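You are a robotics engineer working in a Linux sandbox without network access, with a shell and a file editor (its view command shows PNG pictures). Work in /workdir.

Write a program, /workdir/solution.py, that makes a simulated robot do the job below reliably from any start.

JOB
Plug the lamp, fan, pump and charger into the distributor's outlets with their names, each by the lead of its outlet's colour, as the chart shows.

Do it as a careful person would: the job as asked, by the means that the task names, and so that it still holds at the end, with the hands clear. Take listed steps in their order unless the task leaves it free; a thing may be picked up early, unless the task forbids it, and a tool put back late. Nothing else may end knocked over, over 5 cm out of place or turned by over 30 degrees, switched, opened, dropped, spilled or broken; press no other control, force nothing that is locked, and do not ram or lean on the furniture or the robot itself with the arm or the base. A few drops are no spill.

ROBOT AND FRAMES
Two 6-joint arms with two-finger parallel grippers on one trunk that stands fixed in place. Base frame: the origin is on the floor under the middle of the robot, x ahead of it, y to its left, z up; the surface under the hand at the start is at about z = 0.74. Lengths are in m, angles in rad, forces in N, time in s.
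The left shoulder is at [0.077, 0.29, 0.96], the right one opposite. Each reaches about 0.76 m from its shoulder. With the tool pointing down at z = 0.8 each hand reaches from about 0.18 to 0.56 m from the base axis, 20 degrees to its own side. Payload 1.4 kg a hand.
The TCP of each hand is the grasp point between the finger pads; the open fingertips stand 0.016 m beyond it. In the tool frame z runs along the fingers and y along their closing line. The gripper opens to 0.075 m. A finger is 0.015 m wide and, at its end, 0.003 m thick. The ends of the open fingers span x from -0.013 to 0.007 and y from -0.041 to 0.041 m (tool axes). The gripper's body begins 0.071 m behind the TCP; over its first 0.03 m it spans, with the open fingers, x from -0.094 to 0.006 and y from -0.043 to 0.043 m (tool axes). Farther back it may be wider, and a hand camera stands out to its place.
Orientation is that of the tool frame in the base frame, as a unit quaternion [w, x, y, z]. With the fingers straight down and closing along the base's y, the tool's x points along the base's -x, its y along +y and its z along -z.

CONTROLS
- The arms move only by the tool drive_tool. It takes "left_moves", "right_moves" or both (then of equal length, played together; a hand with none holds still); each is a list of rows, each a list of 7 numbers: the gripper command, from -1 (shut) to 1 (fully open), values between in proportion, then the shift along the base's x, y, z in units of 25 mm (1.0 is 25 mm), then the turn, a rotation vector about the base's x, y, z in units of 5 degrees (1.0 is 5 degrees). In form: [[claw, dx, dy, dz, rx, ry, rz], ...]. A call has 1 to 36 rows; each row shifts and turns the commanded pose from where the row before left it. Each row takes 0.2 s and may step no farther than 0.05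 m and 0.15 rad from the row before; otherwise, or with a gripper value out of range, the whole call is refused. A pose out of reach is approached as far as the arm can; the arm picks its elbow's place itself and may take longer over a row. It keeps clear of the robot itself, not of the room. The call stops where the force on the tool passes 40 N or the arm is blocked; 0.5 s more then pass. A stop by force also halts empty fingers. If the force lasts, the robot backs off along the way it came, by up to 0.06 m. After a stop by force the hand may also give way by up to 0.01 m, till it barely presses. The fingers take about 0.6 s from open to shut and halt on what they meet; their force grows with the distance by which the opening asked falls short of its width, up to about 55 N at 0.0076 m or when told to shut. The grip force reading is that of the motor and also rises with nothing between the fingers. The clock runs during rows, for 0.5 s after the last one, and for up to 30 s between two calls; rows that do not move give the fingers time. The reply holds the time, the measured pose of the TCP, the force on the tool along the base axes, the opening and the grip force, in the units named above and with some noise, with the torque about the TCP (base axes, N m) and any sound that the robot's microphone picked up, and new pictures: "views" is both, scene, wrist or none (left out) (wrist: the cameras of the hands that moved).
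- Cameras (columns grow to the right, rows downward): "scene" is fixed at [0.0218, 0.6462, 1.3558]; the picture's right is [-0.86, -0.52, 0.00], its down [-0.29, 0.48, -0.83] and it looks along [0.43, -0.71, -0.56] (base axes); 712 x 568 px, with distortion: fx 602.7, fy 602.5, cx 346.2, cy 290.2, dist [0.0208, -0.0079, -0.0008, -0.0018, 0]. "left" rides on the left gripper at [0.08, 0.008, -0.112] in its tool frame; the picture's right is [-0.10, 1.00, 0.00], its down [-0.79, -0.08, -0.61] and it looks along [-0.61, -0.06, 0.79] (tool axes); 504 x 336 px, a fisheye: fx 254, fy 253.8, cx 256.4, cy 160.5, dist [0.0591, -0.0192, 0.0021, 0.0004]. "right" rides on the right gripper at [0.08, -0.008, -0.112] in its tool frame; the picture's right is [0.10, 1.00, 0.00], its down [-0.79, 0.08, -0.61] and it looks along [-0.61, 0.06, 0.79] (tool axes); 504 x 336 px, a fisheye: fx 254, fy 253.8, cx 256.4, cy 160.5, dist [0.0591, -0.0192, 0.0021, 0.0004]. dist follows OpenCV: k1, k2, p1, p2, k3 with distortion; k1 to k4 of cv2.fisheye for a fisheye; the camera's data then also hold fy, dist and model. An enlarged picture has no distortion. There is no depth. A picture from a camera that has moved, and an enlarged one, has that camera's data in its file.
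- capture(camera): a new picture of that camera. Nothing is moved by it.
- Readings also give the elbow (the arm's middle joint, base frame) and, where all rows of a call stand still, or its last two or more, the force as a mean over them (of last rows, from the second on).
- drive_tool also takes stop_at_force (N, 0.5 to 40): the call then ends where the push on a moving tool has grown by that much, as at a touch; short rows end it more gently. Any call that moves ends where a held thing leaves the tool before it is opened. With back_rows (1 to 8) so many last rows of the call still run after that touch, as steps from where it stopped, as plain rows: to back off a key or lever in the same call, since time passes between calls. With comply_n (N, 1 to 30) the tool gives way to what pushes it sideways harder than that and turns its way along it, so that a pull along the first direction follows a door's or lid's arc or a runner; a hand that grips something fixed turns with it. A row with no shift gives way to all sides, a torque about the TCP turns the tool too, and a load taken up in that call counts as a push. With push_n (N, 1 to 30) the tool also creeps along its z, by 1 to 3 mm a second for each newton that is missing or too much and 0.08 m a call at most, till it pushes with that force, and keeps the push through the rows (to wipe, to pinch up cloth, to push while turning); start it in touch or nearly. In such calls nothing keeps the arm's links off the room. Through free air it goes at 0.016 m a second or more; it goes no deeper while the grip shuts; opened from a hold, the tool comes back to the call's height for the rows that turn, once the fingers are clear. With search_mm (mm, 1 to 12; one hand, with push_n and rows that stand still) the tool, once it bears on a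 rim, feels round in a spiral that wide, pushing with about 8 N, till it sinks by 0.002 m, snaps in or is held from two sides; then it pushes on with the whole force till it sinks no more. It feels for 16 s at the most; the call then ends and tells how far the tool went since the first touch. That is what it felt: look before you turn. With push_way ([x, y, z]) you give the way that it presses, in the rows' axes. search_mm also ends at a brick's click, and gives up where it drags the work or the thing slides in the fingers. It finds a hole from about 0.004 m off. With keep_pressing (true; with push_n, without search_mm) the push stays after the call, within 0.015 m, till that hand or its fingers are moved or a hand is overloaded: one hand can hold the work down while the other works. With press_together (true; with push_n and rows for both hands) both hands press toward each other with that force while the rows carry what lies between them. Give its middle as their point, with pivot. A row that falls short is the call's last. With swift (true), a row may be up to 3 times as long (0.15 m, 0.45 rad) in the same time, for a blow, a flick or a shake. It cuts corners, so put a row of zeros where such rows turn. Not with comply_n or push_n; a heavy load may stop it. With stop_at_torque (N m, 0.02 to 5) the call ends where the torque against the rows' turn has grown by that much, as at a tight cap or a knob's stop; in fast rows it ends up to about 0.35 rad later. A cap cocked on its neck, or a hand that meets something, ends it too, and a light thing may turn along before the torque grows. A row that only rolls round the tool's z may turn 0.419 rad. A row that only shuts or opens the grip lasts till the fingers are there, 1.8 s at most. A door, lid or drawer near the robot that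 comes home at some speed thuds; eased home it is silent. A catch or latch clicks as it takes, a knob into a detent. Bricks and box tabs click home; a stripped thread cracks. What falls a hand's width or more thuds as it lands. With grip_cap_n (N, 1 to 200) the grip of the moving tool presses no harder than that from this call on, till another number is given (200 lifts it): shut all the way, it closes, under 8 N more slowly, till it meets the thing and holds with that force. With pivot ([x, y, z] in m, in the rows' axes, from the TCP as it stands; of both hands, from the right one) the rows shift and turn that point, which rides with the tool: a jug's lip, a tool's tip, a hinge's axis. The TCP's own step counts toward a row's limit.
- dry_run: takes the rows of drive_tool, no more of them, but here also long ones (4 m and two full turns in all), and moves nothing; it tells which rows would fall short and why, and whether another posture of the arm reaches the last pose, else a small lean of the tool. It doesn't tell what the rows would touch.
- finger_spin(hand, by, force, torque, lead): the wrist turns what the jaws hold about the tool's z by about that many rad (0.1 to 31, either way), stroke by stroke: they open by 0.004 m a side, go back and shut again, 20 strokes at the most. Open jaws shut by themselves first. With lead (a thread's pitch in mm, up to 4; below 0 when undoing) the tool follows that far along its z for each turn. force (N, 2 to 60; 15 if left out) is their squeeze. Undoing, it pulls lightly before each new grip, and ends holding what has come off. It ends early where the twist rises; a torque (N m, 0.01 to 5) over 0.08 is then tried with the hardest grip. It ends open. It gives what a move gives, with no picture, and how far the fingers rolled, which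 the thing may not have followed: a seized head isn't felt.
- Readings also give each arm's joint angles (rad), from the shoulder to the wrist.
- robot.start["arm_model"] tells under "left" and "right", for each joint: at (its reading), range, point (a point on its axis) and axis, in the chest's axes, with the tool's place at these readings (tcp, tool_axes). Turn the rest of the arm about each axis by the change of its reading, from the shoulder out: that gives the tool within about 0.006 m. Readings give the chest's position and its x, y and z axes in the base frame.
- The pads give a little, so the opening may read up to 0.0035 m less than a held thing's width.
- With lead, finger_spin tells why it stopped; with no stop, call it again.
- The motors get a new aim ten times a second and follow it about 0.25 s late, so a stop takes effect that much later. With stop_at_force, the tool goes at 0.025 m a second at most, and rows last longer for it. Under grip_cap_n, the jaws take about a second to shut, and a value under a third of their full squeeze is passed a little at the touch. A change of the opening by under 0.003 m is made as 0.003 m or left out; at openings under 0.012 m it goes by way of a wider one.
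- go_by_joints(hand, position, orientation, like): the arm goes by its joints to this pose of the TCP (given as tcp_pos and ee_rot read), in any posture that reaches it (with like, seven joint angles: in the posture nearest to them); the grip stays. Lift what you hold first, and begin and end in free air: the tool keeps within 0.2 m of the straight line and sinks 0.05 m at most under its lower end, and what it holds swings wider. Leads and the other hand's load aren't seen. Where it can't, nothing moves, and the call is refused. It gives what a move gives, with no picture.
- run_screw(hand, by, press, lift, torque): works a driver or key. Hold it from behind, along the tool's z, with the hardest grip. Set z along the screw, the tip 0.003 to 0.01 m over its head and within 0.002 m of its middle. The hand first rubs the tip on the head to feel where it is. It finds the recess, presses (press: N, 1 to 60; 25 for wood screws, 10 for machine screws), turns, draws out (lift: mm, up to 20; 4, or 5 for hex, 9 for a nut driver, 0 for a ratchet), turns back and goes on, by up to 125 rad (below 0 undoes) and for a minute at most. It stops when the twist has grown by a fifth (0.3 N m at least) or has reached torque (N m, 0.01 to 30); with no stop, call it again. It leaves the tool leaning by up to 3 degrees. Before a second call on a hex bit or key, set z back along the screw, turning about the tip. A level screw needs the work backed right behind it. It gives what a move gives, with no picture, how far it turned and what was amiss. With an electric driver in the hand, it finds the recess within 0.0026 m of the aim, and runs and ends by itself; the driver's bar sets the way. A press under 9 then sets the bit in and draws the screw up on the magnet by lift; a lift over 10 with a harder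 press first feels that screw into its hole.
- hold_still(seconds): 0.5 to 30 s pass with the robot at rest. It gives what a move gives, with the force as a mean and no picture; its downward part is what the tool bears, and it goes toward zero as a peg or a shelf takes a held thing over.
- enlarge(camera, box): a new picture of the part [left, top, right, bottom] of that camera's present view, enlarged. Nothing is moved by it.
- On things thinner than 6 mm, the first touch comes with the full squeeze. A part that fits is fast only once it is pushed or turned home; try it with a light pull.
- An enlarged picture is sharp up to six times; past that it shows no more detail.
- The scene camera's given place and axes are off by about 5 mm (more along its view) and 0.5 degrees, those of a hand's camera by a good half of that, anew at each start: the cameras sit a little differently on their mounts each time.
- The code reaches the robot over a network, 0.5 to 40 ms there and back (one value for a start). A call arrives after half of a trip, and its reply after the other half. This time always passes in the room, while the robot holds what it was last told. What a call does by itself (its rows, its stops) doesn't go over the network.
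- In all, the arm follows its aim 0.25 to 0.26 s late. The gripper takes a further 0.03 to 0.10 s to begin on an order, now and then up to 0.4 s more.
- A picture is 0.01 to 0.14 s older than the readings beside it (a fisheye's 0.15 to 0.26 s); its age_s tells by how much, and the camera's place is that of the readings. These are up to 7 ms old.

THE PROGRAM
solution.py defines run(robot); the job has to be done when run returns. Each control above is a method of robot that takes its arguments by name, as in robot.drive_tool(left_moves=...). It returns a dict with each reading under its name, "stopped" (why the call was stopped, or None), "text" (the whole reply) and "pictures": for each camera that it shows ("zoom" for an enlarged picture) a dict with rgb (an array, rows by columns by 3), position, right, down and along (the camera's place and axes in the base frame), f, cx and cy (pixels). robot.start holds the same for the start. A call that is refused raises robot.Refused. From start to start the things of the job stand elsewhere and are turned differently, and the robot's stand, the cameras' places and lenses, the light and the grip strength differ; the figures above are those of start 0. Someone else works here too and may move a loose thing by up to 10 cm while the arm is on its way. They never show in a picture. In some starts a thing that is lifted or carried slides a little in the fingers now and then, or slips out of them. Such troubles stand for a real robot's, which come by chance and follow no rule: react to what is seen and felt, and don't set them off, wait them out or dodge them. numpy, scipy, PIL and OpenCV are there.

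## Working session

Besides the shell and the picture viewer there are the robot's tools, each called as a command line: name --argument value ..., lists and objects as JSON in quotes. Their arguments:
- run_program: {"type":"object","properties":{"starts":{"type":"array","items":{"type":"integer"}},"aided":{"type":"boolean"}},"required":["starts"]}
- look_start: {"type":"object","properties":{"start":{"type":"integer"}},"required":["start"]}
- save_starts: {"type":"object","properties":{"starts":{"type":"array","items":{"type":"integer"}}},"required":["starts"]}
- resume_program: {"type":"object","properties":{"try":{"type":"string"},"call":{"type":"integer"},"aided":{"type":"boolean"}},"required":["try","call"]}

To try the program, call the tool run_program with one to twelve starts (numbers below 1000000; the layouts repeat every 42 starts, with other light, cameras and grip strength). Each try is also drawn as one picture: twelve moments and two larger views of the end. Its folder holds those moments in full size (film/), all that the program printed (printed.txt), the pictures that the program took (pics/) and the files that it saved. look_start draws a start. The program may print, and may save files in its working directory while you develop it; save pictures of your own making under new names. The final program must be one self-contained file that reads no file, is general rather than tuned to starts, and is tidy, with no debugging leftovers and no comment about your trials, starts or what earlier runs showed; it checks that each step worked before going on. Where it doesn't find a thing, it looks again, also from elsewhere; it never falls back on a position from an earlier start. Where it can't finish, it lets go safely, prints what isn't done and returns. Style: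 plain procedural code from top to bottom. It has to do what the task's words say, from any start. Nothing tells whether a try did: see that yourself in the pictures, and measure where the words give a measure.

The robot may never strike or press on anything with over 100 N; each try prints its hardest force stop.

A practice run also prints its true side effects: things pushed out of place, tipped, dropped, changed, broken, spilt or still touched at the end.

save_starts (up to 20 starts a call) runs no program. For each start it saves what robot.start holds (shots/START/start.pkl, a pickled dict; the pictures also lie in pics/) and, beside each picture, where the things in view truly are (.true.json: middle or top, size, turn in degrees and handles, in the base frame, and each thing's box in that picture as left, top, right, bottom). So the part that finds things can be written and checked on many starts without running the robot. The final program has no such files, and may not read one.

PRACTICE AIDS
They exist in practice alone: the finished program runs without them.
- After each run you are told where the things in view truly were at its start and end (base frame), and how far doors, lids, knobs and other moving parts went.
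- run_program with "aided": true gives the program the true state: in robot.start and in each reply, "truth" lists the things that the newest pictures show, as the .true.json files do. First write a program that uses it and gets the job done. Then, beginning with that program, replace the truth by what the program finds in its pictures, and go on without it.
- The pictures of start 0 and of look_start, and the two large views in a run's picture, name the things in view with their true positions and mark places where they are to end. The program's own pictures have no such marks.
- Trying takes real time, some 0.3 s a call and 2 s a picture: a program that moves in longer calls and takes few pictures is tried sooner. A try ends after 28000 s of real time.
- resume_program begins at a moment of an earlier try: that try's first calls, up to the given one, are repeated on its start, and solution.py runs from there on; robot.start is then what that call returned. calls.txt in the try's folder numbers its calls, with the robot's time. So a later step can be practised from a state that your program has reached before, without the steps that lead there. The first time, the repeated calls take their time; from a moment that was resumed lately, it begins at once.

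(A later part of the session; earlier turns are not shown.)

View /tmp/last_110.png

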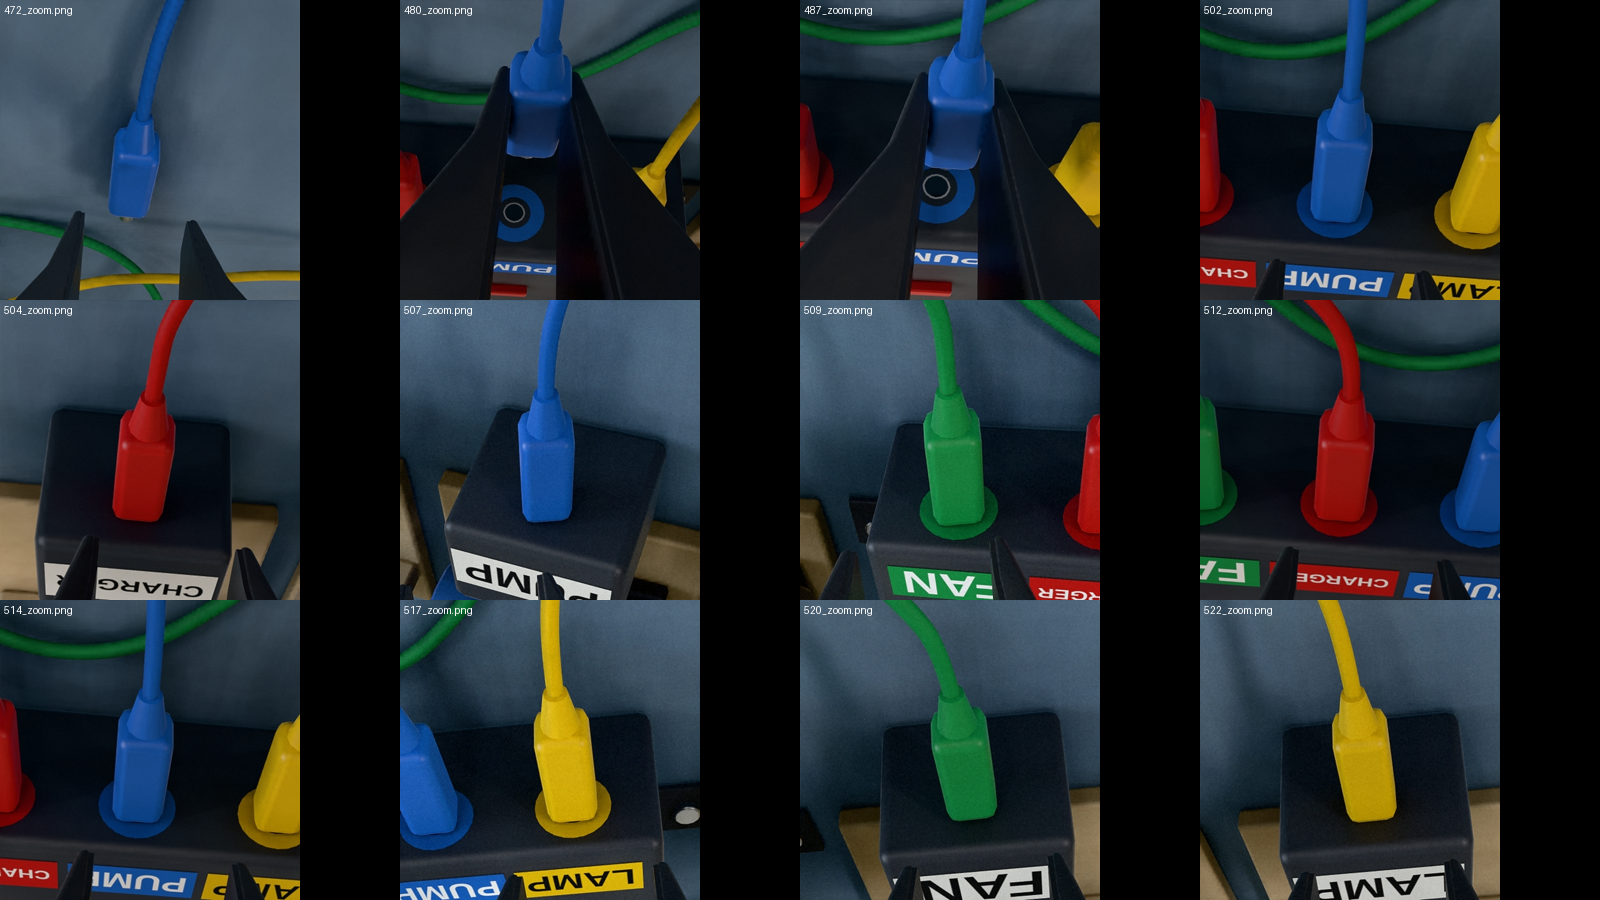

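View /tmp/last_121.png

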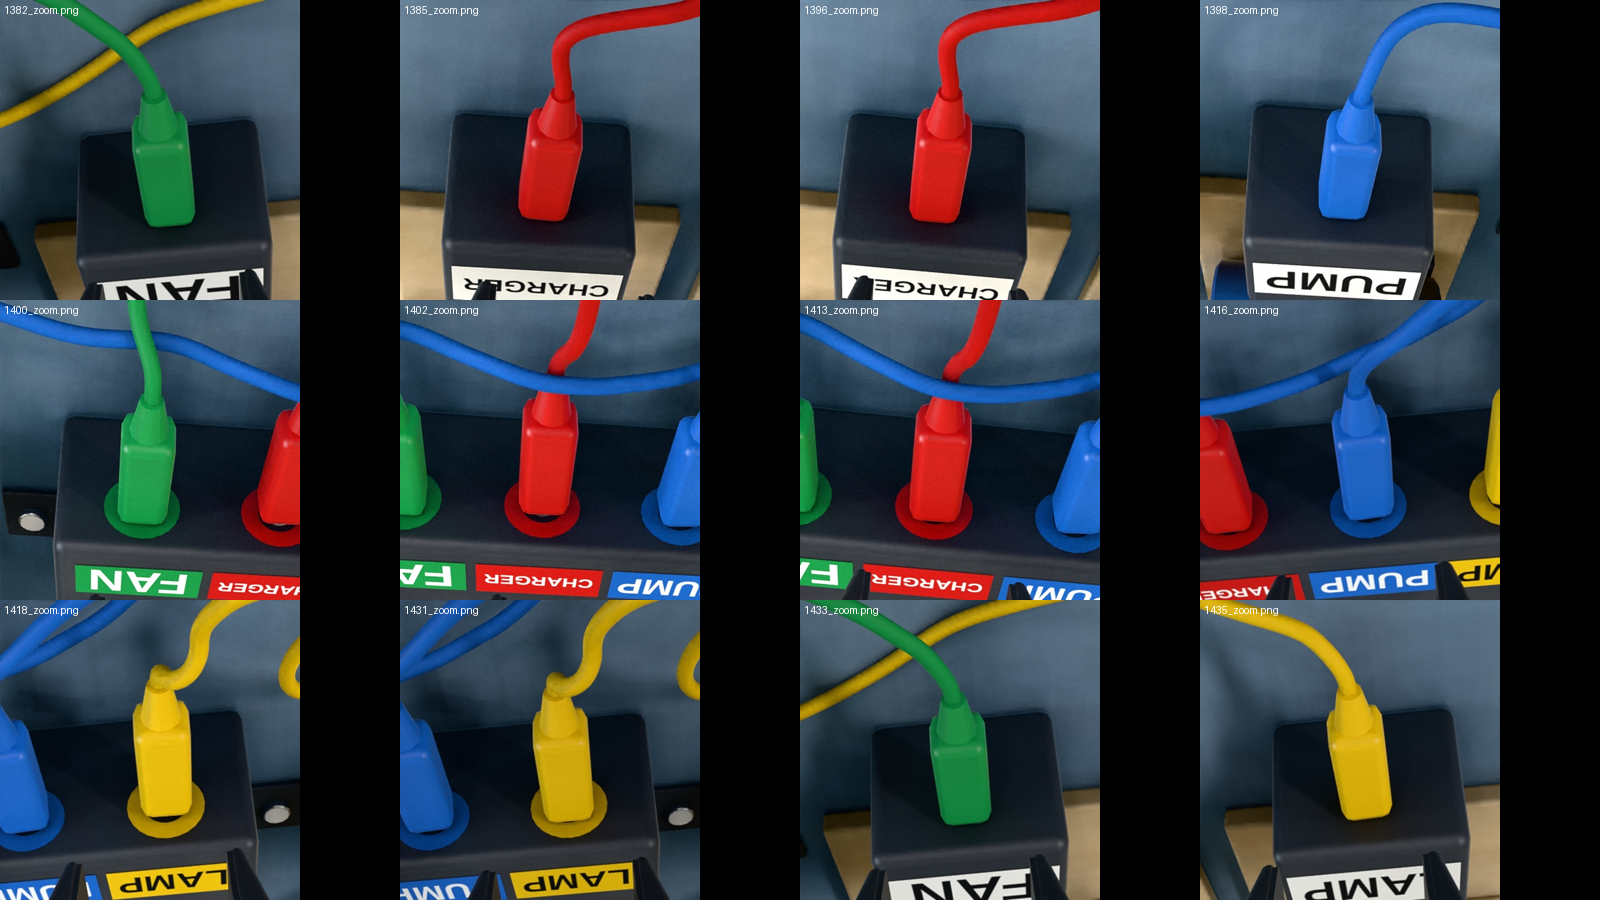

